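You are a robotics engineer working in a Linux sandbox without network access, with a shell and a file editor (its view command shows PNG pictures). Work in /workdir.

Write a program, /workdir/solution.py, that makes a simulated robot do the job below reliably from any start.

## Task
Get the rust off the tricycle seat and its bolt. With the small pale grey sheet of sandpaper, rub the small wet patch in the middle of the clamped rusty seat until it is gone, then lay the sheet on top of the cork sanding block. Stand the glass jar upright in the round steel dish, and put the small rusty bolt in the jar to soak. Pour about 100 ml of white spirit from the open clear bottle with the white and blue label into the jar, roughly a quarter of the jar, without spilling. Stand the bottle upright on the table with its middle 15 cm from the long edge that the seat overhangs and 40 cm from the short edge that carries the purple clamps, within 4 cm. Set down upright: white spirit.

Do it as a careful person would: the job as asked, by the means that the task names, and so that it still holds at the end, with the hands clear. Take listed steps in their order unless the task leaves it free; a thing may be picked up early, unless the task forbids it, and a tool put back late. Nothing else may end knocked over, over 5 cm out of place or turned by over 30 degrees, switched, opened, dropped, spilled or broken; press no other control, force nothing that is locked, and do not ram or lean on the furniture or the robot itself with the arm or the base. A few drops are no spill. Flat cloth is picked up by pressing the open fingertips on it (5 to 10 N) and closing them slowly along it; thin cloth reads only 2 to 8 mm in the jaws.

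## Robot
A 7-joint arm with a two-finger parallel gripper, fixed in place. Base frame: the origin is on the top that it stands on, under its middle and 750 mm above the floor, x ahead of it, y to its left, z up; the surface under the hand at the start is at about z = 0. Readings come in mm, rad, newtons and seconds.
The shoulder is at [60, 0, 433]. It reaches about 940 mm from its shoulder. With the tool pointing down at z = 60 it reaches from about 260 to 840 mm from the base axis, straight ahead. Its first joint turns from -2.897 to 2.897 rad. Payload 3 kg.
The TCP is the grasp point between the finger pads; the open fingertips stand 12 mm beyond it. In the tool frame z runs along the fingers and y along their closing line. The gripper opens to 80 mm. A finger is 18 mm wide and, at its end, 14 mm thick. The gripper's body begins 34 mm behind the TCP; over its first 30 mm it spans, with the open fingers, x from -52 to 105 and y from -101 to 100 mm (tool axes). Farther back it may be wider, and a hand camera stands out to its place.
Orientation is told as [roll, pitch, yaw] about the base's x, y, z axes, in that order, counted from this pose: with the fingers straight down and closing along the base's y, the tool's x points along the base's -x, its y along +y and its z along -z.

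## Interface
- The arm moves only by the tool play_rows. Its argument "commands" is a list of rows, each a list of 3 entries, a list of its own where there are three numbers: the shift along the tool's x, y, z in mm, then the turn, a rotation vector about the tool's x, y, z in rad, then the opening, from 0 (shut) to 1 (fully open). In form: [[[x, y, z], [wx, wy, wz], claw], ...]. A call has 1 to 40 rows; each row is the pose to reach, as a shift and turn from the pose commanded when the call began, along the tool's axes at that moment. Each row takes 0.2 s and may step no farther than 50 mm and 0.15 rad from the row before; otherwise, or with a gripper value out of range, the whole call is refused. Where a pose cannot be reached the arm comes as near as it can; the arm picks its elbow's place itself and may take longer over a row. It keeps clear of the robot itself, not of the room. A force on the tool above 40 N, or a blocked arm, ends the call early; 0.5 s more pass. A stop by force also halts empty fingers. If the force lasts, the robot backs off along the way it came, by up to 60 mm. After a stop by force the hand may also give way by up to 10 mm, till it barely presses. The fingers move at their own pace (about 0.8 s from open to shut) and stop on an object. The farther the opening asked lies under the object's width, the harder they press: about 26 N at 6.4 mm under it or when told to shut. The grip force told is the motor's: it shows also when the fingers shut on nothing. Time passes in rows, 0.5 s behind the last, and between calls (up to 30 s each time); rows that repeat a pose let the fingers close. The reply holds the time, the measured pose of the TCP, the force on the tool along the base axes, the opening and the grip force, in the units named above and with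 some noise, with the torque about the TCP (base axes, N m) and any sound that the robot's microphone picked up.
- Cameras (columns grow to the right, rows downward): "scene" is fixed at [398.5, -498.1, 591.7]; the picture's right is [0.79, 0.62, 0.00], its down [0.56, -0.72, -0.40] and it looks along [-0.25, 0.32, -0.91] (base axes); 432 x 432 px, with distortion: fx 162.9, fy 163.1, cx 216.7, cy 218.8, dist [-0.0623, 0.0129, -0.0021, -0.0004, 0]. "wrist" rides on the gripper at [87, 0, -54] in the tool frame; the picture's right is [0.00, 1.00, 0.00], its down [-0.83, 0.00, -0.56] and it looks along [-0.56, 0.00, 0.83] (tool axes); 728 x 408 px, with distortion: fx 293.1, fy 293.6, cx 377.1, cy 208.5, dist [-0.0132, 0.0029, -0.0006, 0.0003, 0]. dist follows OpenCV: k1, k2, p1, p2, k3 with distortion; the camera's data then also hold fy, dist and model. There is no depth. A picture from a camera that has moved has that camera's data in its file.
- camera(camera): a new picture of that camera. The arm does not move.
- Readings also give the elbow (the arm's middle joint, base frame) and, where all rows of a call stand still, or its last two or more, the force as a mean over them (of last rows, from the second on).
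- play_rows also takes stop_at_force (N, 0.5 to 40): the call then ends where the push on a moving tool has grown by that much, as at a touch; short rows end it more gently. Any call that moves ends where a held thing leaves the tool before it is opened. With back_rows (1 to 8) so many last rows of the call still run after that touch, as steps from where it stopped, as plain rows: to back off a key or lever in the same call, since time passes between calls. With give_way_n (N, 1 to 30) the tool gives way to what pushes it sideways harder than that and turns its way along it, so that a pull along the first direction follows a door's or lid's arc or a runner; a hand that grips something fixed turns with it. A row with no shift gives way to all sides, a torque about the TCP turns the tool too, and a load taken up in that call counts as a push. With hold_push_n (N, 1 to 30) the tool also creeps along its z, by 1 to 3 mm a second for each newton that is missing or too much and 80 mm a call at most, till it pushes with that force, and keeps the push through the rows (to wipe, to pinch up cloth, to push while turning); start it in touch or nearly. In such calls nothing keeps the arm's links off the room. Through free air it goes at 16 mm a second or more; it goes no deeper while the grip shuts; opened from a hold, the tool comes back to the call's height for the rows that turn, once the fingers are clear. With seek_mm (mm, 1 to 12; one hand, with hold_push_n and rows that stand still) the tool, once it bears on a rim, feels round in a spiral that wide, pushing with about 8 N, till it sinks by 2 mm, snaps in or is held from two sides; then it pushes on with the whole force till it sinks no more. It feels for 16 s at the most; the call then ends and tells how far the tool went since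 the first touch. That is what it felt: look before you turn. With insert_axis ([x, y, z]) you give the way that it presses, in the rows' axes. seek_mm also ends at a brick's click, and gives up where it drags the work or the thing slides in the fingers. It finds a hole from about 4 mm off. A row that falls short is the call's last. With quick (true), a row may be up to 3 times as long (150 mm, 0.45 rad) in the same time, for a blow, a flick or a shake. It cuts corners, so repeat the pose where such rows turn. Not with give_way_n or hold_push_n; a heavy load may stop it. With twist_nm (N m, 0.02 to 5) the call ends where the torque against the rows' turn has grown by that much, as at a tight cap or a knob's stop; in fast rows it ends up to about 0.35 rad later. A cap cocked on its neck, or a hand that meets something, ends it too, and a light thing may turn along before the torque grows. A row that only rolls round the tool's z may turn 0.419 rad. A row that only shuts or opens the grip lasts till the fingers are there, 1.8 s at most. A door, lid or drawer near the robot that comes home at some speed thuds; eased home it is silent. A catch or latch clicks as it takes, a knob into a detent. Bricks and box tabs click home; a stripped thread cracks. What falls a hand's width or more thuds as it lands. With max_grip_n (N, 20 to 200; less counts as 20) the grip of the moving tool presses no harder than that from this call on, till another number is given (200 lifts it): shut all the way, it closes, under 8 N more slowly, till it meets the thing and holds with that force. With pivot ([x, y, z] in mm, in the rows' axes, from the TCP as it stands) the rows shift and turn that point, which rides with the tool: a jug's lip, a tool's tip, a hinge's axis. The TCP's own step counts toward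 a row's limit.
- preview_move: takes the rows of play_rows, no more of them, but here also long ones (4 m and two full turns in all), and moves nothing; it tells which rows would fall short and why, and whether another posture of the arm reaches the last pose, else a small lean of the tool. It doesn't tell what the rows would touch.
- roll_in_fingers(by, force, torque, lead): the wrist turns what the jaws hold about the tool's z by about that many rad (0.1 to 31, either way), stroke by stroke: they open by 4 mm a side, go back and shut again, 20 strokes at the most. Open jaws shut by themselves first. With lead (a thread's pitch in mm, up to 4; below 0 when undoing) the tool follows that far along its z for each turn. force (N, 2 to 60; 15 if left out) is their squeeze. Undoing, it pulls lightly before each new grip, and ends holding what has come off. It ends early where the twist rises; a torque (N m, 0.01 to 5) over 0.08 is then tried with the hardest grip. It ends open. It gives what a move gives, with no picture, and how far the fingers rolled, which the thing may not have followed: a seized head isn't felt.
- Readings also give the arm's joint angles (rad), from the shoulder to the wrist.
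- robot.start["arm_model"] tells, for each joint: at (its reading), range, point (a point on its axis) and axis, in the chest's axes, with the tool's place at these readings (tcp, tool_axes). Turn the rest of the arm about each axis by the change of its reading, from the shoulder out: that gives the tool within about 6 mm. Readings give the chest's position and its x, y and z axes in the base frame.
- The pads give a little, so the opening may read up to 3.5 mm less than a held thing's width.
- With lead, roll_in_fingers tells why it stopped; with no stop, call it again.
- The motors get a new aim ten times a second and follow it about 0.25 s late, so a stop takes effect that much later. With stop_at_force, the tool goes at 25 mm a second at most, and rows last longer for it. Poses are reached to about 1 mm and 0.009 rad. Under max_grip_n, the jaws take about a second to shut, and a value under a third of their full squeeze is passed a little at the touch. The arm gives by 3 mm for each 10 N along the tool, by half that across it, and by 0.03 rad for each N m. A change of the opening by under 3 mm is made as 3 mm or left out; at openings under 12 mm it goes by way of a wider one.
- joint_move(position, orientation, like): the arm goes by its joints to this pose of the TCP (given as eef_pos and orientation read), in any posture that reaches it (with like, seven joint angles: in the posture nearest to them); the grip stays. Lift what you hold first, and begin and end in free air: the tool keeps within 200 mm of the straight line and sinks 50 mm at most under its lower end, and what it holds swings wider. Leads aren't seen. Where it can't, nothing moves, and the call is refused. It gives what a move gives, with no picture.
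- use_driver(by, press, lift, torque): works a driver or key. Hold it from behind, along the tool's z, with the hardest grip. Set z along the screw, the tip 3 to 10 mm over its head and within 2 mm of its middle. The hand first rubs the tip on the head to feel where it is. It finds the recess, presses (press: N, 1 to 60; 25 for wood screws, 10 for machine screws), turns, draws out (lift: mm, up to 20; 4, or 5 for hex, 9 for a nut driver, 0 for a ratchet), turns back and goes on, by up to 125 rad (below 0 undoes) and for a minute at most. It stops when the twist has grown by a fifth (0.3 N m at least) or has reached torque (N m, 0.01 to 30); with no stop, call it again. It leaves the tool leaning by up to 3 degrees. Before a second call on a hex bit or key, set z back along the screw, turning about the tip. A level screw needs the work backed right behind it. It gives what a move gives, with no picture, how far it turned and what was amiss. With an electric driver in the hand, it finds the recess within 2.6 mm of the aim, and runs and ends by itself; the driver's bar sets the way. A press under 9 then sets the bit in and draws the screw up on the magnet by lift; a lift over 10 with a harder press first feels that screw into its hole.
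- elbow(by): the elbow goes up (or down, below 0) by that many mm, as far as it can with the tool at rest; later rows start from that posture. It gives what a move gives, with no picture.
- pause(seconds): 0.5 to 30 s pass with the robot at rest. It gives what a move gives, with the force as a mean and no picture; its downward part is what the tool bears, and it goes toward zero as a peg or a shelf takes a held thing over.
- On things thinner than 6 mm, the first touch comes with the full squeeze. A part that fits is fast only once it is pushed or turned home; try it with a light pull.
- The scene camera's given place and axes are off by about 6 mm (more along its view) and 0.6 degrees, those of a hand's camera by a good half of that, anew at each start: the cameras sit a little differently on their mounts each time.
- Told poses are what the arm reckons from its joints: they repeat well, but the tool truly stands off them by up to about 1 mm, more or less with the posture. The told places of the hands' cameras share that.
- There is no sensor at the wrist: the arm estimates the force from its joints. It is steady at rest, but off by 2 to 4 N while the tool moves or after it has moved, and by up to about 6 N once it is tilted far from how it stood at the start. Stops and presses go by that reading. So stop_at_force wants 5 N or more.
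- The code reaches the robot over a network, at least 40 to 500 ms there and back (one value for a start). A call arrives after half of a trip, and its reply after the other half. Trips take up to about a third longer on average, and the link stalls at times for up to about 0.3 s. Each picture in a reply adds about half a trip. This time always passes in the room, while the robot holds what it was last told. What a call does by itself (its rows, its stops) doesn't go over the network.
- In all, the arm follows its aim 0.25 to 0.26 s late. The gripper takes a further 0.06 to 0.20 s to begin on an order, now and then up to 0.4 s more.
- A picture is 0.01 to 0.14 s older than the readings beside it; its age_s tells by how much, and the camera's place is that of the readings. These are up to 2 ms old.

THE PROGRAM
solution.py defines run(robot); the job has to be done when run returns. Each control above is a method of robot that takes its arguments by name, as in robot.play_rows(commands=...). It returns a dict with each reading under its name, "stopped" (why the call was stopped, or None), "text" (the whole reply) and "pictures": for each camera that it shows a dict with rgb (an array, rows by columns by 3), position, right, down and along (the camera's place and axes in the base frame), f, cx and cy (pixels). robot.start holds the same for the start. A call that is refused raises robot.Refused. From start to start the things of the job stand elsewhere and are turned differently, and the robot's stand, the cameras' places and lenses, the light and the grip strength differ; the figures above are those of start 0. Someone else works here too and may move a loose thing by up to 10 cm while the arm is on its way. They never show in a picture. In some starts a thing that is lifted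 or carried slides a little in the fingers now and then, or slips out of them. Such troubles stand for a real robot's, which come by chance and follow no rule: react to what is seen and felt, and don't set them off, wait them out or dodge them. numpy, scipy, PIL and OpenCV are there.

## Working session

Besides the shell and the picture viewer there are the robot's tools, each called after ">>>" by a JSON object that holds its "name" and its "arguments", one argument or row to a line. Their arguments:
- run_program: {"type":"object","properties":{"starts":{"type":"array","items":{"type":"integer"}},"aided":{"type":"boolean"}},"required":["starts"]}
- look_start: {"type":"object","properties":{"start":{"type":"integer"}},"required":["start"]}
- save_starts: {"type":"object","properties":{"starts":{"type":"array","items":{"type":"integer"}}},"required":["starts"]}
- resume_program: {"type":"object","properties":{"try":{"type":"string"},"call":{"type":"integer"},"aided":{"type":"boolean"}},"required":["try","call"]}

Start 0 reads:
clock: 0.0
eef_pos: [255.1, -431.8, 399.0]
orientation: [0.0, 0.0, 0.0]
force: [0.0, 0.0, 0.0]
moment: [0.0, 0.0, 0.0]
gripper_width: 79.9
grip_force: 0.1
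joint angles: [-1.141, -0.182, -0.003, 2.363, -0.002, 0.96, -1.147]
elbow: [69.9, -22.0, 759.0]
chest position: [0.2, 0.1, 433.0]
chest axes: [[1.0, 0.0, 0.0], [0.0, 1.0, 0.0], [0.0, 0.0, 1.0]]
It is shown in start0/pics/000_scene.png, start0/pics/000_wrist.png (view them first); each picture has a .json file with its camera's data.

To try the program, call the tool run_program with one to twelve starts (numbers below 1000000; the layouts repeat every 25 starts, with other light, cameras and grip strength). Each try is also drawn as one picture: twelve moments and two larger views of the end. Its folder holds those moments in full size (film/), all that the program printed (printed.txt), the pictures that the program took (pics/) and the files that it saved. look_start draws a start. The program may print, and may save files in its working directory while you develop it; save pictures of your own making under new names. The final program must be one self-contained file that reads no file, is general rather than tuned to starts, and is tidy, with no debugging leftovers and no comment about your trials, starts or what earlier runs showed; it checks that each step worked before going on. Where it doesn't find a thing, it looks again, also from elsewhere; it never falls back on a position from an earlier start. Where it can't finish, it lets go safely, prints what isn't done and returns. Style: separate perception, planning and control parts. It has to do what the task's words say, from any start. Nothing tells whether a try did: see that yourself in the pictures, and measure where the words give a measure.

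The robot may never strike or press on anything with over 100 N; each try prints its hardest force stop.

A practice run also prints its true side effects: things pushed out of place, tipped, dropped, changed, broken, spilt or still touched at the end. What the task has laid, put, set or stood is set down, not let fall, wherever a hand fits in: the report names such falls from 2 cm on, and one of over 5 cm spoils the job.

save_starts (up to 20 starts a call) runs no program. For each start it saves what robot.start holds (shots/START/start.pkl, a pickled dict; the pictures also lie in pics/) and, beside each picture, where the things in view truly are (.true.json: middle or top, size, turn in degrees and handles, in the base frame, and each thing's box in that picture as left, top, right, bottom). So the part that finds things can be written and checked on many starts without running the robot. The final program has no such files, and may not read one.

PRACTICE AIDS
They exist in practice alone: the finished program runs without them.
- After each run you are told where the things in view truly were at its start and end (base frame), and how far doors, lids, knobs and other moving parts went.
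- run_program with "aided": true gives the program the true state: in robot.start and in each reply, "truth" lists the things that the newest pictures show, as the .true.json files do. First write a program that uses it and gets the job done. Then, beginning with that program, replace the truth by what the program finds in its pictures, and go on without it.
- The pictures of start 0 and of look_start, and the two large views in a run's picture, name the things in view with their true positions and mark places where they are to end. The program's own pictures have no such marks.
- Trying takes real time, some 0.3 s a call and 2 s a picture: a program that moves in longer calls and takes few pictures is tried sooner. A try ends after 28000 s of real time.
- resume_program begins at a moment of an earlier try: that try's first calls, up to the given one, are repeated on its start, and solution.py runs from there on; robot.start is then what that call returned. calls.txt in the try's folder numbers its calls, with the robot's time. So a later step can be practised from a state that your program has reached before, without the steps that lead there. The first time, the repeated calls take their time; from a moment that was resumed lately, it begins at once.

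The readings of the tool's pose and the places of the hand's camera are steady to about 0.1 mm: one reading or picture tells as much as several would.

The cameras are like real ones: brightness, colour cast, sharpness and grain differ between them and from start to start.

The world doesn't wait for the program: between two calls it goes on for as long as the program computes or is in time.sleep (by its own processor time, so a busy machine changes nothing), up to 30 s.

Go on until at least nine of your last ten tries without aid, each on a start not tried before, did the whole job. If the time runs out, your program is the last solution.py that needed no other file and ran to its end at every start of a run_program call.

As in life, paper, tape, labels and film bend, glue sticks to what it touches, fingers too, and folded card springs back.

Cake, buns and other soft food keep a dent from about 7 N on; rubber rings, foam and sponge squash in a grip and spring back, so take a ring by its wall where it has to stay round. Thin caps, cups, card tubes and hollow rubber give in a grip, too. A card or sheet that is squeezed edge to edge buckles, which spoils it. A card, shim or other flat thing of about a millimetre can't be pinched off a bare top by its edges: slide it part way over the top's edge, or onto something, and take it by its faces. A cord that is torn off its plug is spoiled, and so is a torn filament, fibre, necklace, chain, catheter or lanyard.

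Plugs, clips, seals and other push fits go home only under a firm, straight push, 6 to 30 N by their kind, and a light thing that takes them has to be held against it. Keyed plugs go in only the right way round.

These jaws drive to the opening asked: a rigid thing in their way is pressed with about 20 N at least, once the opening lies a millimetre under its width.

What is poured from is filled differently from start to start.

```bash
cd /workdir; ls -laR . | head -50; cat start0/pics/*.json; nproc; free -g; python3 -c "import cv2, scipy, numpy, sys; print(cv2.__version__, scipy.__version__, numpy.__version__, sys.version)"
```

```text
.:
total 16
drwxr-xr-x  4 agent agent 4096 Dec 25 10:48 .
drwxr-xr-x 22 root  root  4096 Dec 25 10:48 ..
drwxr-xr-x  2 agent agent 4096 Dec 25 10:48 pics
drwxr-xr-x  3 agent agent 4096 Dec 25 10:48 start0

./pics:
total 8
drwxr-xr-x 2 agent agent 4096 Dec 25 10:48 .
drwxr-xr-x 4 agent agent 4096 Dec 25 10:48 ..

./start0:
total 12
drwxr-xr-x 3 agent agent 4096 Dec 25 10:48 .
drwxr-xr-x 4 agent agent 4096 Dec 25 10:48 ..
drwxr-xr-x 2 agent agent 4096 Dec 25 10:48 pics

./start0/pics:
total 720
drwxr-xr-x 2 agent agent   4096 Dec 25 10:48 .
drwxr-xr-x 3 agent agent   4096 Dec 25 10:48 ..
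-rw-r--r-- 1 agent agent    273 Jan  1  1970 000_scene.json
-rw-r--r-- 1 agent agent 278758 Jan  1  1970 000_scene.png
-rw-r--r-- 1 agent agent    273 Jan  1  1970 000_wrist.json
-rw-r--r-- 1 agent agent 435258 Jan  1  1970 000_wrist.png
{"position": [398.5, -498.1, 591.7], "right": [0.7883, 0.6153, 0.0], "down": [0.5627, -0.7209, -0.4046], "along": [-0.249, 0.319, -0.9145], "f": 162.9, "cx": 216.7, "cy": 218.8, "fy": 163.1, "dist": [-0.0623, 0.0129, -0.0021, -0.0004, 0], "model": "radial", "age_s": 0.066}{"position": [167.4, -431.5, 452.9], "right": [0.0009, 1.0, 0.0001], "down": [0.8266, -0.0008, 0.5627], "along": [0.5627, -0.0004, -0.8266], "f": 293.1, "cx": 377.1, "cy": 208.5, "fy": 293.6, "dist": [-0.0132, 0.0029, -0.0006, 0.0003, 0], "model": "radial", "age_s": 0.045}2
               total        used        free      shared  buff/cache   available
Mem:               3           0           3           0           0           3
Swap:              0           0           0
4.12.0 1.16.1 2.3.5 3.13.15 (main, Aug  5 2026, 12:25:43) [GCC 15.3.0]
```

View /workdir/start0/pics/000_scene.png

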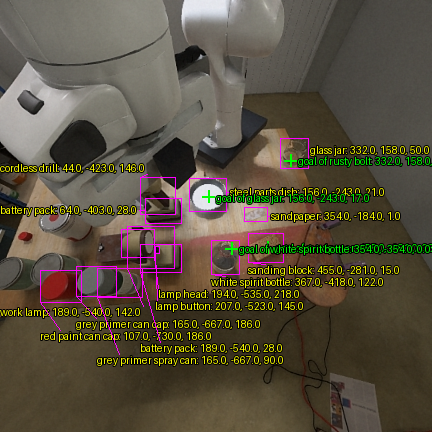

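View /workdir/start0/pics/000_wrist.png

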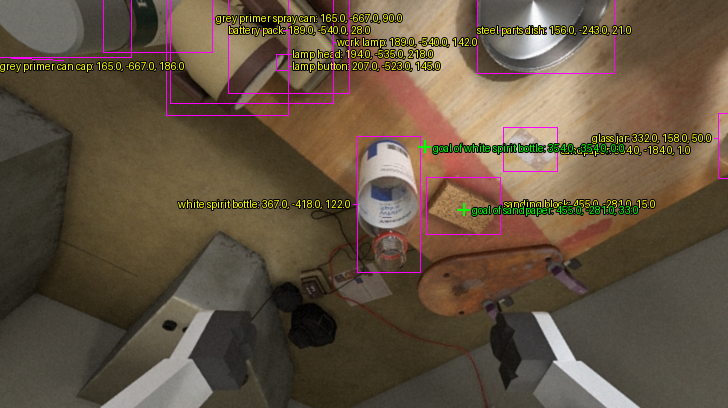

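>>> {"name": "save_starts", "arguments": {
  "starts": [0,1,2,3,4,5,6,7,8,9,10,11,12,13,14,15,16,17,18,19]
}}

```text
shots/0: start.pkl, pics/000_scene.true.json, pics/000_wrist.true.json
shots/1: start.pkl, pics/000_scene.true.json, pics/000_wrist.true.json
shots/2: start.pkl, pics/000_scene.true.json, pics/000_wrist.true.json
shots/3: start.pkl, pics/000_scene.true.json, pics/000_wrist.true.json
shots/4: start.pkl, pics/000_scene.true.json, pics/000_wrist.true.json
shots/5: start.pkl, pics/000_scene.true.json, pics/000_wrist.true.json
shots/6: start.pkl, pics/000_scene.true.json, pics/000_wrist.true.json
shots/7: start.pkl, pics/000_scene.true.json, pics/000_wrist.true.json
shots/8: start.pkl, pics/000_scene.true.json, pics/000_wrist.true.json
shots/9: start.pkl, pics/000_scene.true.json, pics/000_wrist.true.json
shots/10: start.pkl, pics/000_scene.true.json, pics/000_wrist.true.json
shots/11: start.pkl, pics/000_scene.true.json, pics/000_wrist.true.json
shots/12: start.pkl, pics/000_scene.true.json, pics/000_wrist.true.json
shots/13: start.pkl, pics/000_scene.true.json, pics/000_wrist.true.json
shots/14: start.pkl, pics/000_scene.true.json, pics/000_wrist.true.json
shots/15: start.pkl, pics/000_scene.true.json, pics/000_wrist.true.json
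shots/16: start.pkl, pics/000_scene.true.json, pics/000_wrist.true.json
shots/17: start.pkl, pics/000_scene.true.json, pics/000_wrist.true.json
shots/18: start.pkl, pics/000_scene.true.json, pics/000_wrist.true.json
shots/19: start.pkl, pics/000_scene.true.json, pics/000_wrist.true.json
```

>>> {"name": "look_start", "arguments": {
  "start": 1
}}

```text
clock: 0.0
eef_pos: [439.9, -60.9, 362.6]
orientation: [0.0, 0.0, 0.0]
force: [0.0, 0.0, 0.0]
moment: [0.0, 0.0, 0.0]
gripper_width: 79.9
grip_force: 0.1
joint angles: [-0.159, -0.407, -0.002, 2.683, 0.0, 0.866, -0.159]
elbow: [11.9, 7.9, 755.8]
chest position: [-0.1, -0.0, 433.0]
chest axes: [[1.0, 0.0002, 0.0], [-0.0002, 1.0, 0.0], [0.0, 0.0, 1.0]]
pictures: runs/002_start1/pics/000_scene.png, runs/002_start1/pics/000_wrist.png
```

```bash
cd /workdir; ls shots/0 shots/0/pics; cat shots/0/pics/000_scene.true.json; echo; cat shots/0/pics/000_wrist.true.json; python3 -c "
import pickle
d=pickle.load(open('shots/0/start.pkl','rb'))
for k,v in d.items():
    if k=='pictures':
        for c,p in v.items(): print(c,{a:(b if a!='rgb' else b.shape) for a,b in p.items()})
    else: print(k,v)
"
```

```text
shots/0:
pics
start.pkl

shots/0/pics:
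000_scene.json
000_scene.png
000_scene.true.json
000_wrist.json
000_wrist.png
000_wrist.true.json
{"time_s": 0.0, "things": [{"name": "sandpaper", "centre": [354.0, -184.0, 1.0], "corners": [[347.0, -230.0, 0.0], [392.0, -158.0, 0.0], [360.0, -138.0, 0.0], [315.0, -209.0, 0.0]], "top_z": 1.0, "own_corners": [[360.0, -138.0, 0.0], [315.0, -209.0, 0.0], [347.0, -230.0, 0.0], [392.0, -158.0, 0.0]], "lies_open": 1.0, "box": [244, 207, 267, 221]}, {"name": "sanding block", "centre": [455.0, -281.0, 15.0], "size": [110.0, 62.0, 30.0], "yaw": -117.0, "tilt": 0, "foot_top_z": [0.0, 30.0], "box": [248, 233, 283, 262]}, {"name": "glass jar", "centre": [332.0, 158.0, 50.0], "size": [86.0, 86.0, 100.0], "yaw": -11.0, "tilt": 0, "foot_top_z": [0.0, 100.0], "box": [280, 138, 308, 168]}, {"name": "steel parts dish", "centre": [156.0, -243.0, 21.0], "size": [150.0, 146.0, 42.0], "yaw": 32.0, "tilt": 0, "foot_top_z": [0.0, 42.0], "box": [189, 178, 226, 211]}, {"name": "white spirit bottle", "centre": [367.0, -418.0, 122.0], "size": [76.0, 76.0, 243.0], "yaw": 123.0, "tilt": 0, "foot_top_z": [0.0, 243.0], "box": [211, 240, 239, 274]}, {"name": "work table", "top": [42.0, -495.0, 0.0], "size": [1000.0, 480.0], "yaw": -135.0}, {"name": "lamp head", "centre": [194.0, -535.0, 218.0], "handles": [[208.0, -522.0, 218.0]], "moves": "turns", "axis": [-0.68, 0.73, 0.0], "pivot": [189.0, -540.0, 218.0], "now": 0.0, "shut_open": [-30.0, 30.0], "box": [121, 229, 154, 257]}, {"name": "lamp button", "centre": [207.0, -523.0, 145.0], "handles": [[210.0, -520.0, 145.0]], "moves": "slides", "axis": [-0.73, -0.68, 0.0], "now": -0.0, "shut_open": [0.0, 4.0], "box": [155, 246, 159, 253]}, {"name": "cordless drill", "centre": [44.0, -423.0, 146.0], "size": [159.0, 68.0, 180.0], "yaw": -135.0, "tilt": 180, "foot_top_z":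 [56.0, 236.0], "box": [140, 177, 175, 214]}, {"name": "work lamp", "centre": [189.0, -540.0, 142.0], "size": [104.0, 84.0, 172.0], "yaw": 43.0, "tilt": 180, "foot_top_z": [56.0, 228.0], "box": [127, 226, 174, 268]}, {"name": "grey primer can cap", "centre": [165.0, -667.0, 186.0], "size": [64.0, 64.0, 49.0], "yaw": -125.0, "tilt": 0, "foot_top_z": [161.0, 210.0], "box": [76, 266, 116, 296]}, {"name": "red paint can cap", "centre": [107.0, -730.0, 186.0], "size": [64.0, 64.0, 49.0], "yaw": -150.0, "tilt": 0, "foot_top_z": [161.0, 210.0], "box": [40, 270, 81, 302]}, {"name": "battery pack", "centre": [189.0, -540.0, 28.0], "size": [132.0, 81.0, 56.0], "yaw": 43.0, "tilt": 180, "foot_top_z": [0.0, 56.0], "box": [140, 244, 181, 272]}, {"name": "grey primer spray can", "centre": [165.0, -667.0, 90.0], "size": [66.0, 66.0, 180.0], "yaw": -125.0, "tilt": 0, "foot_top_z": [0.0, 180.0], "box": [97, 268, 142, 297]}, {"name": "battery pack", "centre": [64.0, -403.0, 28.0], "size": [132.0, 81.0, 56.0], "yaw": -135.0, "tilt": 180, "foot_top_z": [0.0, 56.0], "box": [145, 198, 181, 223]}]}
{"time_s": 0.0, "things": [{"name": "sandpaper", "centre": [354.0, -184.0, 1.0], "corners": [[347.0, -230.0, 0.0], [392.0, -158.0, 0.0], [360.0, -138.0, 0.0], [315.0, -209.0, 0.0]], "top_z": 1.0, "own_corners": [[360.0, -138.0, 0.0], [315.0, -209.0, 0.0], [347.0, -230.0, 0.0], [392.0, -158.0, 0.0]], "lies_open": 1.0, "box": [503, 127, 557, 171]}, {"name": "sanding block", "centre": [455.0, -281.0, 15.0], "size": [110.0, 62.0, 30.0], "yaw": -117.0, "tilt": 0, "foot_top_z": [0.0, 30.0], "box": [426, 177, 500, 234]}, {"name": "glass jar", "centre": [332.0, 158.0, 50.0], "size": [86.0, 86.0, 100.0], "yaw": -11.0, "tilt": 0, "foot_top_z": [0.0, 100.0], "box": [718, 113, 759, 178]}, {"name": "steel parts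 dish", "centre": [156.0, -243.0, 21.0], "size": [150.0, 146.0, 42.0], "yaw": 32.0, "tilt": 0, "foot_top_z": [0.0, 42.0], "box": [477, -8, 614, 73]}, {"name": "white spirit bottle", "centre": [367.0, -418.0, 122.0], "size": [76.0, 76.0, 243.0], "yaw": 123.0, "tilt": 0, "foot_top_z": [0.0, 243.0], "box": [357, 136, 420, 272]}, {"name": "work table", "top": [42.0, -495.0, 0.0], "size": [1000.0, 480.0], "yaw": -135.0}, {"name": "lamp head", "centre": [194.0, -535.0, 218.0], "handles": [[208.0, -522.0, 218.0]], "moves": "turns", "axis": [-0.68, 0.73, 0.0], "pivot": [189.0, -540.0, 218.0], "now": 0.0, "shut_open": [-30.0, 30.0], "box": [166, -8, 288, 115]}, {"name": "lamp button", "centre": [207.0, -523.0, 145.0], "handles": [[210.0, -520.0, 145.0]], "moves": "slides", "axis": [-0.73, -0.68, 0.0], "now": -0.0, "shut_open": [0.0, 4.0], "box": [276, 54, 288, 70]}, {"name": "cordless drill", "centre": [44.0, -423.0, 146.0], "size": [159.0, 68.0, 180.0], "yaw": -135.0, "tilt": 180, "foot_top_z": [56.0, 236.0]}, {"name": "work lamp", "centre": [189.0, -540.0, 142.0], "size": [104.0, 84.0, 172.0], "yaw": 43.0, "tilt": 180, "foot_top_z": [56.0, 228.0], "box": [170, -8, 333, 103]}, {"name": "grey primer can cap", "centre": [165.0, -667.0, 186.0], "size": [64.0, 64.0, 49.0], "yaw": -125.0, "tilt": 0, "foot_top_z": [161.0, 210.0], "box": [-4, -7, 131, 57]}, {"name": "red paint can cap", "centre": [107.0, -730.0, 186.0], "size": [64.0, 64.0, 49.0], "yaw": -150.0, "tilt": 0, "foot_top_z": [161.0, 210.0]}, {"name": "battery pack", "centre": [189.0, -540.0, 28.0], "size": [132.0, 81.0, 56.0], "yaw": 43.0, "tilt": 180, "foot_top_z": [0.0, 56.0], "box": [228, -8, 349, 93]}, {"name": "grey primer spray can", "centre": [165.0, -667.0, 90.0], "size": [66.0, 66.0, 180.0], "yaw": -125.0, "tilt":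 0, "foot_top_z": [0.0, 180.0], "box": [103, -7, 212, 52]}, {"name": "battery pack", "centre": [64.0, -403.0, 28.0], "size": [132.0, 81.0, 56.0], "yaw": -135.0, "tilt": 180, "foot_top_z": [0.0, 56.0]}]}stopped None
text clock: 0.0
eef_pos: [255.1, -431.8, 399.0]
orientation: [0.0, 0.0, 0.0]
force: [0.0, 0.0, 0.0]
moment: [0.0, 0.0, 0.0]
gripper_width: 79.9
grip_force: 0.1
joint angles: [-1.141, -0.182, -0.003, 2.363, -0.002, 0.96, -1.147]
elbow: [69.9, -22.0, 759.0]
chest position: [0.2, 0.1, 433.0]
chest axes: [[1.0, 0.0, 0.0], [0.0, 1.0, 0.0], [0.0, 0.0, 1.0]]
clock 0.0
eef_pos [255.1, -431.8, 399.0]
orientation [0.0, 0.0, 0.0]
force [0.0, 0.0, 0.0]
moment [0.0, 0.0, 0.0]
gripper_width 79.9
grip_force 0.1
joint angles [-1.141, -0.182, -0.003, 2.363, -0.002, 0.96, -1.147]
elbow [69.9, -22.0, 759.0]
chest position [0.2, 0.1, 433.0]
chest axes [[1.0, 0.0, 0.0], [0.0, 1.0, 0.0], [0.0, 0.0, 1.0]]
scene {'position': array([ 398.5, -498.1,  591.7]), 'right': array([0.7883, 0.6153, 0.    ]), 'down': array([ 0.5627, -0.7209, -0.4046]), 'along': array([-0.249 ,  0.319 , -0.9145]), 'f': 162.9, 'cx': 216.7, 'cy': 218.8, 'fy': 163.1, 'dist': array([-0.0623,  0.0129, -0.0021, -0.0004,  0.    ]), 'model': 'radial', 'age_s': 0.066, 'rgb': (432, 432, 3)}
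wrist {'position': array([ 167.4, -431.5,  452.9]), 'right': array([9.e-04, 1.e+00, 1.e-04]), 'down': array([ 8.266e-01, -8.000e-04,  5.627e-01]), 'along': array([ 5.627e-01, -4.000e-04, -8.266e-01]), 'f': 293.1, 'cx': 377.1, 'cy': 208.5, 'fy': 293.6, 'dist': array([-0.0132,  0.0029, -0.0006,  0.0003,  0.    ]), 'model': 'radial', 'age_s': 0.045, 'rgb': (408, 728, 3)}
arm_model {'at': [-1.14232, -0.18186, -0.00384, 2.3637, -0.00105, 0.95993, -1.14581], 'range': [[-2.86234, 2.86234], [-1.72788, 1.72788], [-2.86234, 2.86234], [0.10472, 3.03687], [-2.86234, 2.86234], [-0.57596, 3.12414], [-3.64774, 2.07694]], 'point': [[60.0, 0.0, 0.0], [60.0, 0.0, 0.0], [36.3, 52.0, 310.8], [69.7, -22.0, 325.7], [218.9, -351.6, 173.0], [218.9, -351.6, 173.0], [255.2, -431.8, 66.0]], 'axis': [[0.0, 0.0, 1.0], [0.9096, 0.4155, 0.0], [-0.0751, 0.1645, 0.9835], [0.9111, 0.4121, 0.0007], [0.3379, -0.7461, -0.5737], [0.9109, 0.4127, -0.0002], [-0.0002, 0.0, -1.0]], 'slides': [False, False, False, False, False, False, False], 'tcp': [255.2, -431.8, -34.0], 'tool_axes': [[-1.0, -0.0004, 0.0002], [-0.0004, 1.0, 0.0], [-0.0002, 0.0, -1.0]]}
```

View /workdir/runs/002_start1/pics/000_scene.png

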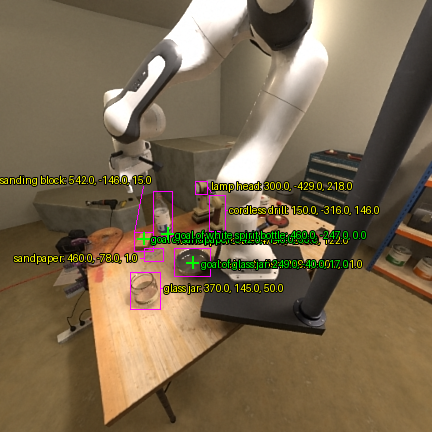

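View /workdir/runs/002_start1/pics/000_wrist.png

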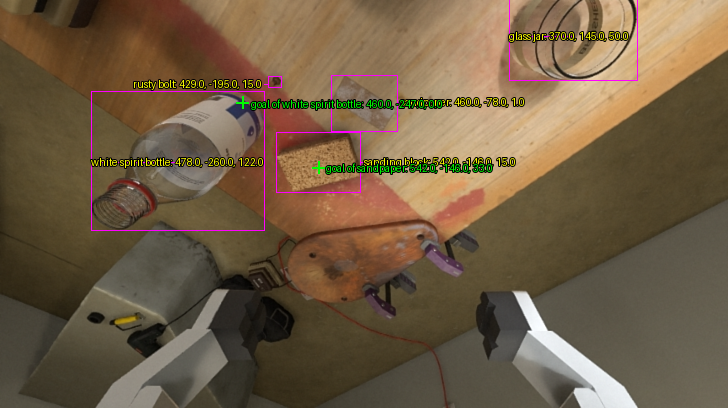

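>>> {"name": "save_starts", "arguments": {
  "starts": [20,21,22,23,24,25,26,27,28,29]
}}

```text
shots/20: start.pkl, pics/000_scene.true.json, pics/000_wrist.true.json
shots/21: start.pkl, pics/000_scene.true.json, pics/000_wrist.true.json
shots/22: start.pkl, pics/000_scene.true.json, pics/000_wrist.true.json
shots/23: start.pkl, pics/000_scene.true.json, pics/000_wrist.true.json
shots/24: start.pkl, pics/000_scene.true.json, pics/000_wrist.true.json
shots/25: start.pkl, pics/000_scene.true.json, pics/000_wrist.true.json
shots/26: start.pkl, pics/000_scene.true.json, pics/000_wrist.true.json
shots/27: start.pkl, pics/000_scene.true.json, pics/000_wrist.true.json
shots/28: start.pkl, pics/000_scene.true.json, pics/000_wrist.true.json
shots/29: start.pkl, pics/000_scene.true.json, pics/000_wrist.true.json
```

```bash
cd /workdir; cat > tab.py <<'E'
import json,pickle,numpy as np
for s in range(30):
    d=pickle.load(open(f'shots/{s}/start.pkl','rb'))
    th={}
    for c in ('scene','wrist'):
        for t in json.load(open(f'shots/{s}/pics/000_{c}.true.json'))['things']:
            th.setdefault(t['name'],t)
    print('==',s,'eef',d['eef_pos'],d['orientation'],'scene',d['pictures']['scene']['position'],d['pictures']['scene']['rgb'].shape,d['pictures']['scene']['f'],'wrist',d['pictures']['wrist']['rgb'].shape,d['pictures']['wrist']['f'])
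    for n,t in th.items():
        if n in('lamp head','lamp button','battery pack') or 'cap' in n: continue
        print('    ',n,t.get('centre',t.get('top')),t.get('size'),t.get('yaw'),t.get('tilt'))
E
python3 tab.py | head -230
```

```text
== 0 eef [255.1, -431.8, 399.0] [0.0, 0.0, 0.0] scene [ 398.5 -498.1  591.7] (432, 432, 3) 162.9 wrist (408, 728, 3) 293.1
     sandpaper [354.0, -184.0, 1.0] None None None
     sanding block [455.0, -281.0, 15.0] [110.0, 62.0, 30.0] -117.0 0
     glass jar [332.0, 158.0, 50.0] [86.0, 86.0, 100.0] -11.0 0
     steel parts dish [156.0, -243.0, 21.0] [150.0, 146.0, 42.0] 32.0 0
     white spirit bottle [367.0, -418.0, 122.0] [76.0, 76.0, 243.0] 123.0 0
     work table [42.0, -495.0, 0.0] [1000.0, 480.0] -135.0 None
     cordless drill [44.0, -423.0, 146.0] [159.0, 68.0, 180.0] -135.0 180
     work lamp [189.0, -540.0, 142.0] [104.0, 84.0, 172.0] 43.0 180
     grey primer spray can [165.0, -667.0, 90.0] [66.0, 66.0, 180.0] -125.0 0
== 1 eef [439.9, -60.9, 362.6] [0.0, 0.0, 0.0] scene [ 50.8 495.  593.9] (432, 432, 3) 178.4 wrist (408, 728, 3) 293.1
     sandpaper [460.0, -78.0, 1.0] None None None
     sanding block [542.0, -146.0, 15.0] [110.0, 62.0, 30.0] 105.0 0
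     glass jar [370.0, 145.0, 50.0] [86.0, 86.0, 100.0] -171.0 0
     steel parts dish [249.0, -40.0, 21.0] [150.0, 146.0, 42.0] -48.0 0
     rusty bolt [429.0, -195.0, 15.0] [12.0, 10.0, 29.0] -118.0 0
     white spirit bottle [478.0, -260.0, 122.0] [76.0, 76.0, 243.0] 165.0 0
     cordless drill [150.0, -316.0, 146.0] [159.0, 68.0, 180.0] -135.0 180
== 2 eef [426.7, 248.6, 378.8] [0.0, 0.0, 0.0] scene [220.3 647.4 751.8] (432, 432, 3) 195.6 wrist (408, 728, 3) 293.1
     sandpaper [380.0, 470.0, 1.0] None None None
     sanding block [504.0, 465.0, 15.0] [110.0, 62.0, 30.0] -16.0 0
     glass jar [148.0, 621.0, 50.0] [86.0, 86.0, 100.0] 83.0 0
     steel parts dish [132.0, 373.0, 21.0] [150.0, 146.0, 42.0] -69.0 0
     white spirit bottle [472.0, 312.0, 122.0] [76.0, 76.0, 243.0] 32.0 0
     work table [380.0, 30.0, 0.0] [1000.0, 480.0] -90.0 None
     cordless drill gear slider [330.0, 92.0, 238.0] None None None
     cordless drill [330.0, 82.0, 146.0] [159.0, 68.0, 180.0] -90.0 180
     work lamp [515.0, 102.0, 142.0] [104.0, 84.0, 172.0] 88.0 180
     cordless drill wire brush [330.0, -63.0, 202.0] None None None
     grey primer spray can [588.0, -5.0, 90.0] [66.0, 66.0, 180.0] -80.0 0
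== 3 eef [210.3, 314.0, 397.0] [-0.002, 0.0, 0.002] scene [399.3 646.  592.8] (432, 432, 3) 192.1 wrist (408, 728, 3) 293.1
     sandpaper [290.0, 248.0, 1.0] None None None
     sanding block [429.0, 401.0, 15.0] [110.0, 62.0, 30.0] -45.0 0
     glass jar [81.0, 308.0, 50.0] [86.0, 86.0, 100.0] -64.0 0
     steel parts dish [275.0, -22.0, 21.0] [150.0, 146.0, 42.0] -160.0 0
     rusty bolt [277.0, 207.0, 15.0] [12.0, 10.0, 29.0] -156.0 0
     white spirit bottle [542.0, 259.0, 122.0] [76.0, 76.0, 243.0] 12.0 0
     work table [601.0, -63.0, 0.0] [1000.0, 480.0] -45.0 None
== 4 eef [104.7, 377.0, 424.0] [0.002, -0.002, 0.003] scene [397.8 647.5 752.2] (432, 432, 3) 234.1 wrist (408, 728, 3) 293.1
     sandpaper [219.0, 318.0, 1.0] None None None
     sanding block [505.0, 350.0, 15.0] [110.0, 62.0, 30.0] -40.0 0
     glass jar [59.0, 293.0, 50.0] [86.0, 86.0, 100.0] 114.0 0
     steel parts dish [249.0, -7.0, 21.0] [150.0, 146.0, 42.0] -148.0 0
     rusty bolt [268.0, 339.0, 15.0] [12.0, 10.0, 29.0] -3.0 0
     white spirit bottle [368.0, 373.0, 122.0] [76.0, 76.0, 243.0] 39.0 0
     work table [530.0, 7.0, 0.0] [1000.0, 480.0] -45.0 None
== 5 eef [429.7, -0.2, 331.0] [0.0, 0.002, 0.0] scene [ 218.9 -647.2  752. ] (432, 432, 3) 198.1 wrist (408, 728, 3) 293.1
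     sandpaper [389.0, -148.0, 1.0] None None None
     sanding block [486.0, -213.0, 15.0] [110.0, 62.0, 30.0] 119.0 0
     glass jar [512.0, 16.0, 50.0] [86.0, 86.0, 100.0] 83.0 0
     steel parts dish [182.0, -170.0, 21.0] [150.0, 146.0, 42.0] 55.0 0
     white spirit bottle [386.0, -315.0, 122.0] [76.0, 76.0, 243.0] 126.0 0
     work table [78.0, -460.0, 0.0] [1000.0, 480.0] -135.0 None
     side bar clamp [645.0, -15.0, -112.0] [80.0, 24.0, 344.0] -122.0 0
     side clamp release lever [665.0, 18.0, -40.0] None None None
     tricycle seat [667.0, -173.0, 8.0] [189.0, 300.0, 16.0] -135.0 0
== 6 eef [123.8, 354.9, 364.1] [0.0, 0.0, 0.003] scene [ 398.9 -495.2  753.9] (432, 432, 3) 184.0 wrist (408, 728, 3) 293.1
     sandpaper [361.0, 177.0, 1.0] None None None
     sanding block [495.0, 314.0, 15.0] [110.0, 62.0, 30.0] -16.0 0
     glass jar [214.0, 295.0, 50.0] [86.0, 86.0, 100.0] 172.0 0
     steel parts dish [336.0, -22.0, 21.0] [150.0, 146.0, 42.0] -43.0 0
     rusty bolt [293.0, 173.0, 15.0] [12.0, 10.0, 29.0] 149.0 0
     white spirit bottle [583.0, 135.0, 122.0] [76.0, 76.0, 243.0] -27.0 0
     work table [672.0, -134.0, 0.0] [1000.0, 480.0] -45.0 None
     side bar clamp [228.0, 433.0, -112.0] [80.0, 24.0, 344.0] -32.0 0
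     side clamp release lever [194.0, 453.0, -40.0] None None None
== 7 eef [466.1, 40.5, 419.3] [0.0, 0.0, 0.002] scene [399.3 496.8 752.1] (432, 432, 3) 203.9 wrist (408, 728, 3) 293.1
     sandpaper [361.0, 177.0, 1.0] None None None
     sanding block [619.0, 237.0, 15.0] [110.0, 62.0, 30.0] 46.0 0
     glass jar [180.0, 319.0, 50.0] [86.0, 86.0, 100.0] -161.0 0
     steel parts dish [298.0, -68.0, 21.0] [150.0, 146.0, 42.0] -33.0 0
     white spirit bottle [573.0, 106.0, 122.0] [76.0, 76.0, 243.0] -45.0 0
     work table [672.0, -134.0, 0.0] [1000.0, 480.0] -45.0 None
     cordless drill gear slider [593.0, -126.0, 238.0] None None None
     cordless drill [599.0, -132.0, 146.0] [159.0, 68.0, 180.0] -45.0 180
     work lamp [716.0, 12.0, 142.0] [104.0, 84.0, 172.0] 133.0 180
     cordless drill wire brush [702.0, -235.0, 202.0] None None None
== 8 eef [487.5, 72.3, 361.1] [0.0, 0.0, 0.0] scene [399.3 497.5 751.8] (432, 432, 3) 228.5 wrist (408, 728, 3) 293.1
     sandpaper [380.0, 270.0, 1.0] None None None
     sanding block [529.0, 287.0, 15.0] [110.0, 62.0, 30.0] -30.0 0
     glass jar [163.0, 320.0, 50.0] [86.0, 86.0, 100.0] 25.0 0
     steel parts dish [211.0, 146.0, 21.0] [150.0, 146.0, 42.0] -99.0 0
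     rusty bolt [438.0, 260.0, 15.0] [12.0, 10.0, 29.0] 88.0 0
     white spirit bottle [358.0, 168.0, 122.0] [76.0, 76.0, 243.0] -115.0 0
     work table [380.0, -170.0, 0.0] [1000.0, 480.0] -90.0 None
     cordless drill gear slider [330.0, -108.0, 238.0] None None None
     work lamp [515.0, -98.0, 142.0] [104.0, 84.0, 172.0] 88.0 180
     cordless drill [330.0, -118.0, 146.0] [159.0, 68.0, 180.0] -90.0 180
     cordless drill wire brush [330.0, -263.0, 202.0] None None None
== 9 eef [467.9, -128.6, 358.9] [0.0, 0.0, -0.003] scene [ 399.1 -498.3  751.5] (432, 432, 3) 176.3 wrist (408, 728, 3) 293.1
     sandpaper [424.0, -113.0, 1.0] None None None
     sanding block [508.0, -163.0, 15.0] [110.0, 62.0, 30.0] -53.0 0
     glass jar [395.0, 211.0, 50.0] [86.0, 86.0, 100.0] -145.0 0
     steel parts dish [245.0, -136.0, 21.0] [150.0, 146.0, 42.0] -131.0 0
     rusty bolt [389.0, -55.0, 15.0] [12.0, 10.0, 29.0] 60.0 0
     white spirit bottle [339.0, -306.0, 122.0] [76.0, 76.0, 243.0] 149.0 0
     work table [113.0, -424.0, 0.0] [1000.0, 480.0] -135.0 None
     cordless drill gear slider [122.0, -345.0, 238.0] None None None
     tricycle seat [703.0, -137.0, 8.0] [189.0, 300.0, 16.0] -135.0 0
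== 10 eef [398.5, -276.5, 378.0] [0.0, 0.0, 0.0] scene [ 220.9 -645.8  593.1] (432, 432, 3) 179.4 wrist (408, 728, 3) 293.1
     sandpaper [380.0, -130.0, 1.0] None None None
     sanding block [586.0, -142.0, 15.0] [110.0, 62.0, 30.0] -24.0 0
     glass jar [354.0, 0.0, 50.0] [86.0, 86.0, 100.0] 33.0 0
     steel parts dish [169.0, -255.0, 21.0] [150.0, 146.0, 42.0] 99.0 0
     rusty bolt [461.0, -82.0, 15.0] [12.0, 10.0, 29.0] 98.0 0
     white spirit bottle [386.0, -334.0, 122.0] [76.0, 76.0, 243.0] 91.0 0
     work table [380.0, -570.0, 0.0] [1000.0, 480.0] -90.0 None
     cordless drill gear slider [330.0, -508.0, 238.0] None None None
     cordless drill [330.0, -518.0, 146.0] [159.0, 68.0, 180.0] -90.0 180
     work lamp [515.0, -498.0, 142.0] [104.0, 84.0, 172.0] 88.0 180
     cordless drill wire brush [330.0, -663.0, 202.0] None None None
== 11 eef [325.0, -430.0, 417.5] [0.0, 0.0, 0.002] scene [ 50.7 495.6 753.2] (432, 432, 3) 182.0 wrist (408, 728, 3) 293.1
     sandpaper [424.0, -113.0, 1.0] None None None
     sanding block [546.0, -245.0, 15.0] [110.0, 62.0, 30.0] 41.0 0
     glass jar [418.0, 38.0, 50.0] [86.0, 86.0, 100.0] -127.0 0
     steel parts dish [231.0, -98.0, 21.0] [150.0, 146.0, 42.0] -49.0 0
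     rusty bolt [332.0, -172.0, 15.0] [12.0, 10.0, 29.0] -67.0 0
     white spirit bottle [393.0, -414.0, 122.0] [76.0, 76.0, 243.0] -136.0 0
     work lamp [260.0, -469.0, 142.0] [104.0, 84.0, 172.0] 43.0 180
     grey primer spray can [236.0, -596.0, 90.0] [66.0, 66.0, 180.0] -125.0 0
== 12 eef [357.4, 370.7, 438.3] [-0.002, 0.002, 0.002] scene [222.  645.7 593.7] (432, 432, 3) 178.3 wrist (408, 728, 3) 293.1
     sandpaper [380.0, 70.0, 1.0] None None None
     sanding block [470.0, 56.0, 15.0] [110.0, 62.0, 30.0] 13.0 0
     glass jar [107.0, 275.0, 50.0] [86.0, 86.0, 100.0] -153.0 0
     steel parts dish [168.0, -203.0, 21.0] [150.0, 146.0, 42.0] -82.0 0
     rusty bolt [262.0, 29.0, 15.0] [12.0, 10.0, 29.0] -63.0 0
     white spirit bottle [498.0, -163.0, 122.0] [76.0, 76.0, 243.0] -175.0 0
     work table [380.0, -370.0, 0.0] [1000.0, 480.0] -90.0 None
== 13 eef [440.3, -203.2, 374.5] [0.004, -0.007, -0.002] scene [ 50.6 646.2 752.6] (432, 432, 3) 184.7 wrist (408, 728, 3) 293.1
     sandpaper [460.0, -78.0, 1.0] None None None
     sanding block [602.0, -250.0, 15.0] [110.0, 62.0, 30.0] -41.0 0
     glass jar [444.0, 168.0, 50.0] [86.0, 86.0, 100.0] -22.0 0
     steel parts dish [268.0, 73.0, 21.0] [150.0, 146.0, 42.0] 49.0 0
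     rusty bolt [407.0, 60.0, 15.0] [12.0, 10.0, 29.0] -103.0 0
     white spirit bottle [499.0, -361.0, 122.0] [76.0, 76.0, 243.0] 122.0 0
     cordless drill [150.0, -316.0, 146.0] [159.0, 68.0, 180.0] -135.0 180
     work lamp [295.0, -433.0, 142.0] [104.0, 84.0, 172.0] 43.0 180
== 14 eef [309.6, -442.0, 384.2] [0.0, 0.0, 0.0] scene [220.1 495.4 593.4] (432, 432, 3) 215.0 wrist (408, 728, 3) 293.1
     sandpaper [389.0, -148.0, 1.0] None None None
     sanding block [541.0, -295.0, 15.0] [110.0, 62.0, 30.0] 130.0 0
     glass jar [281.0, 180.0, 50.0] [86.0, 86.0, 100.0] 5.0 0
     steel parts dish [165.0, -169.0, 21.0] [150.0, 146.0, 42.0] -144.0 0
     rusty bolt [351.0, -110.0, 15.0] [12.0, 10.0, 29.0] -145.0 0
     white spirit bottle [339.0, -313.0, 122.0] [76.0, 76.0, 243.0] 126.0 0
     work lamp [224.0, -504.0, 142.0] [104.0, 84.0, 172.0] 43.0 180
     cordless drill [80.0, -387.0, 146.0] [159.0, 68.0, 180.0] -135.0 180
     grey primer spray can [200.0, -631.0, 90.0] [66.0, 66.0, 180.0] -125.0 0
     red paint spray can [143.0, -694.0, 90.0] [66.0, 66.0, 180.0] -150.0 0
== 15 eef [427.8, 264.1, 377.2] [0.002, -0.002, 0.0] scene [399.9 646.2 592.6] (432, 432, 3) 185.3 wrist (408, 728, 3) 293.1
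     sandpaper [380.0, 370.0, 1.0] None None None
     sanding block [500.0, 373.0, 15.0] [110.0, 62.0, 30.0] -31.0 0
     glass jar [153.0, 281.0, 50.0] [86.0, 86.0, 100.0] 100.0 0
     steel parts dish [319.0, 196.0, 21.0] [150.0, 146.0, 42.0] -79.0 0
     white spirit bottle [540.0, 224.0, 122.0] [76.0, 76.0, 243.0] -142.0 0
     work table [380.0, -70.0, 0.0] [1000.0, 480.0] -90.0 None
     cordless drill [330.0, -18.0, 146.0] [159.0, 68.0, 180.0] -90.0 180
     work lamp [515.0, 2.0, 142.0] [104.0, 84.0, 172.0] 88.0 180
== 16 eef [289.4, 474.7, 424.8] [0.002, 0.0, 0.0] scene [399.3 646.1 592.7] (432, 432, 3) 197.5 wrist (408, 728, 3) 293.1
     sandpaper [380.0, 270.0, 1.0] None None None
     sanding block [583.0, 276.0, 15.0] [110.0, 62.0, 30.0] 58.0 0
     glass jar [193.0, 482.0, 50.0] [86.0, 86.0, 100.0] -130.0 0
     steel parts dish [190.0, 283.0, 21.0] [150.0, 146.0, 42.0] -166.0 0
     rusty bolt [438.0, 314.0, 15.0] [12.0, 10.0, 29.0] 91.0 0
     white spirit bottle [579.0, 112.0, 122.0] [76.0, 76.0, 243.0] -113.0 0
     work table [380.0, -170.0, 0.0] [1000.0, 480.0] -90.0 None
== 17 eef [264.7, -360.1, 409.8] [0.0, 0.0, 0.0] scene [  49.1 -646.8  592.2] (432, 432, 3) 157.0 wrist (408, 728, 3) 293.1
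     sandpaper [354.0, -184.0, 1.0] None None None
     sanding block [462.0, -274.0, 15.0] [110.0, 62.0, 30.0] 117.0 0
     glass jar [357.0, -53.0, 50.0] [86.0, 86.0, 100.0] 170.0 0
     steel parts dish [146.0, -218.0, 21.0] [150.0, 146.0, 42.0] -124.0 0
     rusty bolt [341.0, -256.0, 15.0] [12.0, 10.0, 29.0] -122.0 0
     white spirit bottle [333.0, -390.0, 122.0] [76.0, 76.0, 243.0] 179.0 0
     work table [43.0, -495.0, 0.0] [1000.0, 480.0] -135.0 None
     cordless drill gear slider [51.0, -416.0, 238.0] None None None
     cordless drill [44.0, -423.0, 146.0] [159.0, 68.0, 180.0] -135.0 180
     work lamp [189.0, -539.0, 142.0] [104.0, 84.0, 172.0] 43.0 180
     cordless drill wire brush [-58.0, -525.0, 202.0] None None None
== 18 eef [328.8, 356.8, 372.1] [0.0, 0.0, 0.0] scene [220.8 646.1 592.8] (432, 432, 3) 194.6 wrist (408, 728, 3) 293.1
     sandpaper [380.0, 270.0, 1.0] None None None
     sanding block [608.0, 259.0, 15.0] [110.0, 62.0, 30.0] -113.0 0
     glass jar [267.0, 430.0, 50.0] [86.0, 86.0, 100.0] 8.0 0
     steel parts dish [187.0, 169.0, 21.0] [150.0, 146.0, 42.0] 94.0 0
     rusty bolt [323.0, 208.0, 15.0] [12.0, 10.0, 29.0] 168.0 0
     white spirit bottle [533.0, 110.0, 122.0] [76.0, 76.0, 243.0] -97.0 0
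== 19 eef [347.3, 367.8, 400.9] [0.0, 0.0, -0.002] scene [220.3 645.9 592.9] (432, 432, 3) 181.0 wrist (408, 728, 3) 293.1
     sandpaper [380.0, 270.0, 1.0] None None None
     sanding block [501.0, 259.0, 15.0] [110.0, 62.0, 30.0] -169.0 0
     glass jar [106.0, 300.0, 50.0] [86.0, 86.0, 100.0] -169.0 0
     steel parts dish [312.0, 103.0, 21.0] [150.0, 146.0, 42.0] 39.0 0
     white spirit bottle [510.0, 73.0, 122.0] [76.0, 76.0, 243.0] -161.0 0
     work table [380.0, -170.0, 0.0] [1000.0, 480.0] -90.0 None
== 20 eef [242.6, -286.4, 430.2] [0.0, 0.0, 0.0] scene [ 218.3 -646.1  593.1] (432, 432, 3) 160.9 wrist (408, 728, 3) 293.1
     sandpaper [389.0, -148.0, 1.0] None None None
     sanding block [448.0, -238.0, 15.0] [110.0, 62.0, 30.0] -38.0 0
     glass jar [377.0, 155.0, 50.0] [86.0, 86.0, 100.0] -37.0 0
     steel parts dish [190.0, -139.0, 21.0] [150.0, 146.0, 42.0] -155.0 0
     rusty bolt [332.0, -37.0, 15.0] [12.0, 10.0, 29.0] -141.0 0
     white spirit bottle [413.0, -437.0, 122.0] [76.0, 76.0, 243.0] 37.0 0
     work table [78.0, -460.0, 0.0] [1000.0, 480.0] -135.0 None
     cordless drill gear slider [86.0, -380.0, 238.0] None None None
     cordless drill [80.0, -387.0, 146.0] [159.0, 68.0, 180.0] -135.0 180
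     work lamp [224.0, -504.0, 142.0] [104.0, 84.0, 172.0] 43.0 180
     cordless drill wire brush [-23.0, -490.0, 202.0] None None None
== 21 eef [489.8, -117.9, 433.0] [-0.002, -0.002, 0.002] scene [222.5 496.3 593.2] (432, 432, 3) 183.8 wrist (408, 728, 3) 293.1
     sandpaper [361.0, 177.0, 1.0] None None None
     sanding block [445.0, 265.0, 15.0] [110.0, 62.0, 30.0] 137.0 0
     glass jar [302.0, 101.0, 50.0] [86.0, 86.0, 100.0] -144.0 0
     steel parts dish [358.0, -168.0, 21.0] [150.0, 146.0, 42.0] 118.0 0
     white spirit bottle [649.0, 147.0, 122.0] [76.0, 76.0, 243.0] 171.0 0
     work table [672.0, -134.0, 0.0] [1000.0, 480.0] -45.0 None
     cordless drill gear slider [593.0, -126.0, 238.0] None None None
     cordless drill [599.0, -132.0, 146.0] [159.0, 68.0, 180.0] -45.0 180
     cordless drill wire brush [702.0, -235.0, 202.0] None None None
     work lamp [716.0, 12.0, 142.0] [104.0, 84.0, 172.0] 133.0 180
== 22 eef [456.4, 177.3, 427.6] [0.0, 0.0, 0.0] scene [221.9 646.7 752.5] (432, 432, 3) 195.1 wrist (408, 728, 3) 293.1
     sandpaper [380.0, 270.0, 1.0] None None None
     sanding block [598.0, 291.0, 15.0] [110.0, 62.0, 30.0] 20.0 0
     glass jar [134.0, 421.0, 50.0] [86.0, 86.0, 100.0] -6.0 0
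     steel parts dish [197.0, 250.0, 21.0] [150.0, 146.0, 42.0] -2.0 0
     white spirit bottle [591.0, 72.0, 122.0] [76.0, 76.0, 243.0] 29.0 0
     work table [380.0, -170.0, 0.0] [1000.0, 480.0] -90.0 None
     cordless drill [330.0, -118.0, 146.0] [159.0, 68.0, 180.0] -90.0 180
     work lamp [515.0, -98.0, 142.0] [104.0, 84.0, 172.0] 88.0 180
== 23 eef [369.8, -223.0, 405.0] [-0.002, -0.002, 0.0] scene [  50.  -647.2  751.9] (432, 432, 3) 181.4 wrist (408, 728, 3) 293.1
     sandpaper [389.0, -148.0, 1.0] None None None
     sanding block [494.0, -297.0, 15.0] [110.0, 62.0, 30.0] 137.0 0
     glass jar [366.0, -18.0, 50.0] [86.0, 86.0, 100.0] -140.0 0
     steel parts dish [202.0, -137.0, 21.0] [150.0, 146.0, 42.0] -40.0 0
     rusty bolt [418.0, -98.0, 15.0] [12.0, 10.0, 29.0] -127.0 0
     white spirit bottle [265.0, -322.0, 122.0] [76.0, 76.0, 243.0] 136.0 0
```

```bash
cd /workdir; cat > mont.py <<'E'
import sys,cv2,numpy as np
def mont(files,out,cols=2,scale=1.0,labels=None):
    ims=[cv2.imread(f) for f in files]
    ims=[cv2.resize(i,None,fx=scale,fy=scale,interpolation=cv2.INTER_AREA if scale<1 else cv2.INTER_CUBIC) for i in ims]
    h=max(i.shape[0] for i in ims);w=max(i.shape[1] for i in ims)
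    rows=(len(ims)+cols-1)//cols
    M=np.zeros((rows*h,cols*w,3),np.uint8)
    for k,i in enumerate(ims):
        i=i.copy()
        cv2.putText(i,labels[k] if labels else files[k][-28:],(3,14),0,0.45,(0,255,255),1)
        M[k//cols*h:k//cols*h+i.shape[0],k%cols*w:k%cols*w+i.shape[1]]=i
    cv2.imwrite(out,M)
if __name__=='__main__':
    mont(sys.argv[4:],sys.argv[1],int(sys.argv[2]),float(sys.argv[3]))
E
mkdir -p v; python3 mont.py v/a.png 2 1 shots/{2,3,4,5,6,7}/pics/000_wrist.png; python3 mont.py v/b.png 3 1.2 shots/{2,3,4,5,6,7}/pics/000_scene.png; cat shots/5/pics/000_wrist.true.json | python3 -c "
import json,sys
for t in json.load(sys.stdin)['things']: print(t)"; cat shots/9/pics/*.true.json | grep -o '{"name": "tricycle[^}]*}'
```

```text
{'name': 'sandpaper', 'centre': [389.0, -148.0, 1.0], 'corners': [[383.0, -194.0, 0.0], [427.0, -123.0, 0.0], [395.0, -103.0, 0.0], [351.0, -174.0, 0.0]], 'top_z': 1.0, 'own_corners': [[395.0, -103.0, 0.0], [351.0, -174.0, 0.0], [383.0, -194.0, 0.0], [427.0, -123.0, 0.0]], 'lies_open': 1.0, 'box': [207, 17, 288, 92]}
{'name': 'sanding block', 'centre': [486.0, -213.0, 15.0], 'size': [110.0, 62.0, 30.0], 'yaw': 119.0, 'tilt': 0, 'foot_top_z': [0.0, 30.0], 'box': [161, 97, 263, 181]}
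{'name': 'glass jar', 'centre': [512.0, 16.0, 50.0], 'size': [86.0, 86.0, 100.0], 'yaw': 83.0, 'tilt': 0, 'foot_top_z': [0.0, 100.0], 'box': [352, 125, 425, 220]}
{'name': 'steel parts dish', 'centre': [182.0, -170.0, 21.0], 'size': [150.0, 146.0, 42.0], 'yaw': 55.0, 'tilt': 0, 'foot_top_z': [0.0, 42.0]}
{'name': 'white spirit bottle', 'centre': [386.0, -315.0, 122.0], 'size': [76.0, 76.0, 243.0], 'yaw': 126.0, 'tilt': 0, 'foot_top_z': [0.0, 243.0], 'box': [-4, 15, 138, 130]}
{'name': 'work table', 'top': [78.0, -460.0, 0.0], 'size': [1000.0, 480.0], 'yaw': -135.0}
{'name': 'side bar clamp', 'centre': [645.0, -15.0, -112.0], 'size': [80.0, 24.0, 344.0], 'yaw': -122.0, 'tilt': 0, 'foot_top_z': [-284.0, 60.0], 'box': [342, 222, 391, 267]}
{'name': 'side clamp release lever', 'centre': [665.0, 18.0, -40.0], 'handles': [[674.0, 32.0, -37.0]], 'moves': 'turns', 'axis': [-0.85, 0.53, 0.0], 'pivot': [652.0, -4.0, -43.0], 'now': -0.0, 'shut_open': [0.0, 12.0], 'box': [380, 220, 399, 235]}
{'name': 'tricycle seat', 'centre': [667.0, -173.0, 8.0], 'size': [189.0, 300.0, 16.0], 'yaw': -135.0, 'tilt': 0, 'foot_top_z': [0.0, 16.0], 'box': [197, 200, 364, 298]}
{"name": "tricycle seat", "centre": [703.0, -137.0, 8.0], "size": [189.0, 300.0, 16.0], "yaw": -135.0, "tilt": 0, "foot_top_z": [0.0, 16.0], "box": [300, 200, 345, 269]}
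{"name": "tricycle seat", "centre": [703.0, -137.0, 8.0], "size": [189.0, 300.0, 16.0], "yaw": -135.0, "tilt": 0, "foot_top_z": [0.0, 16.0], "box": [297, 187, 459, 282]}
```

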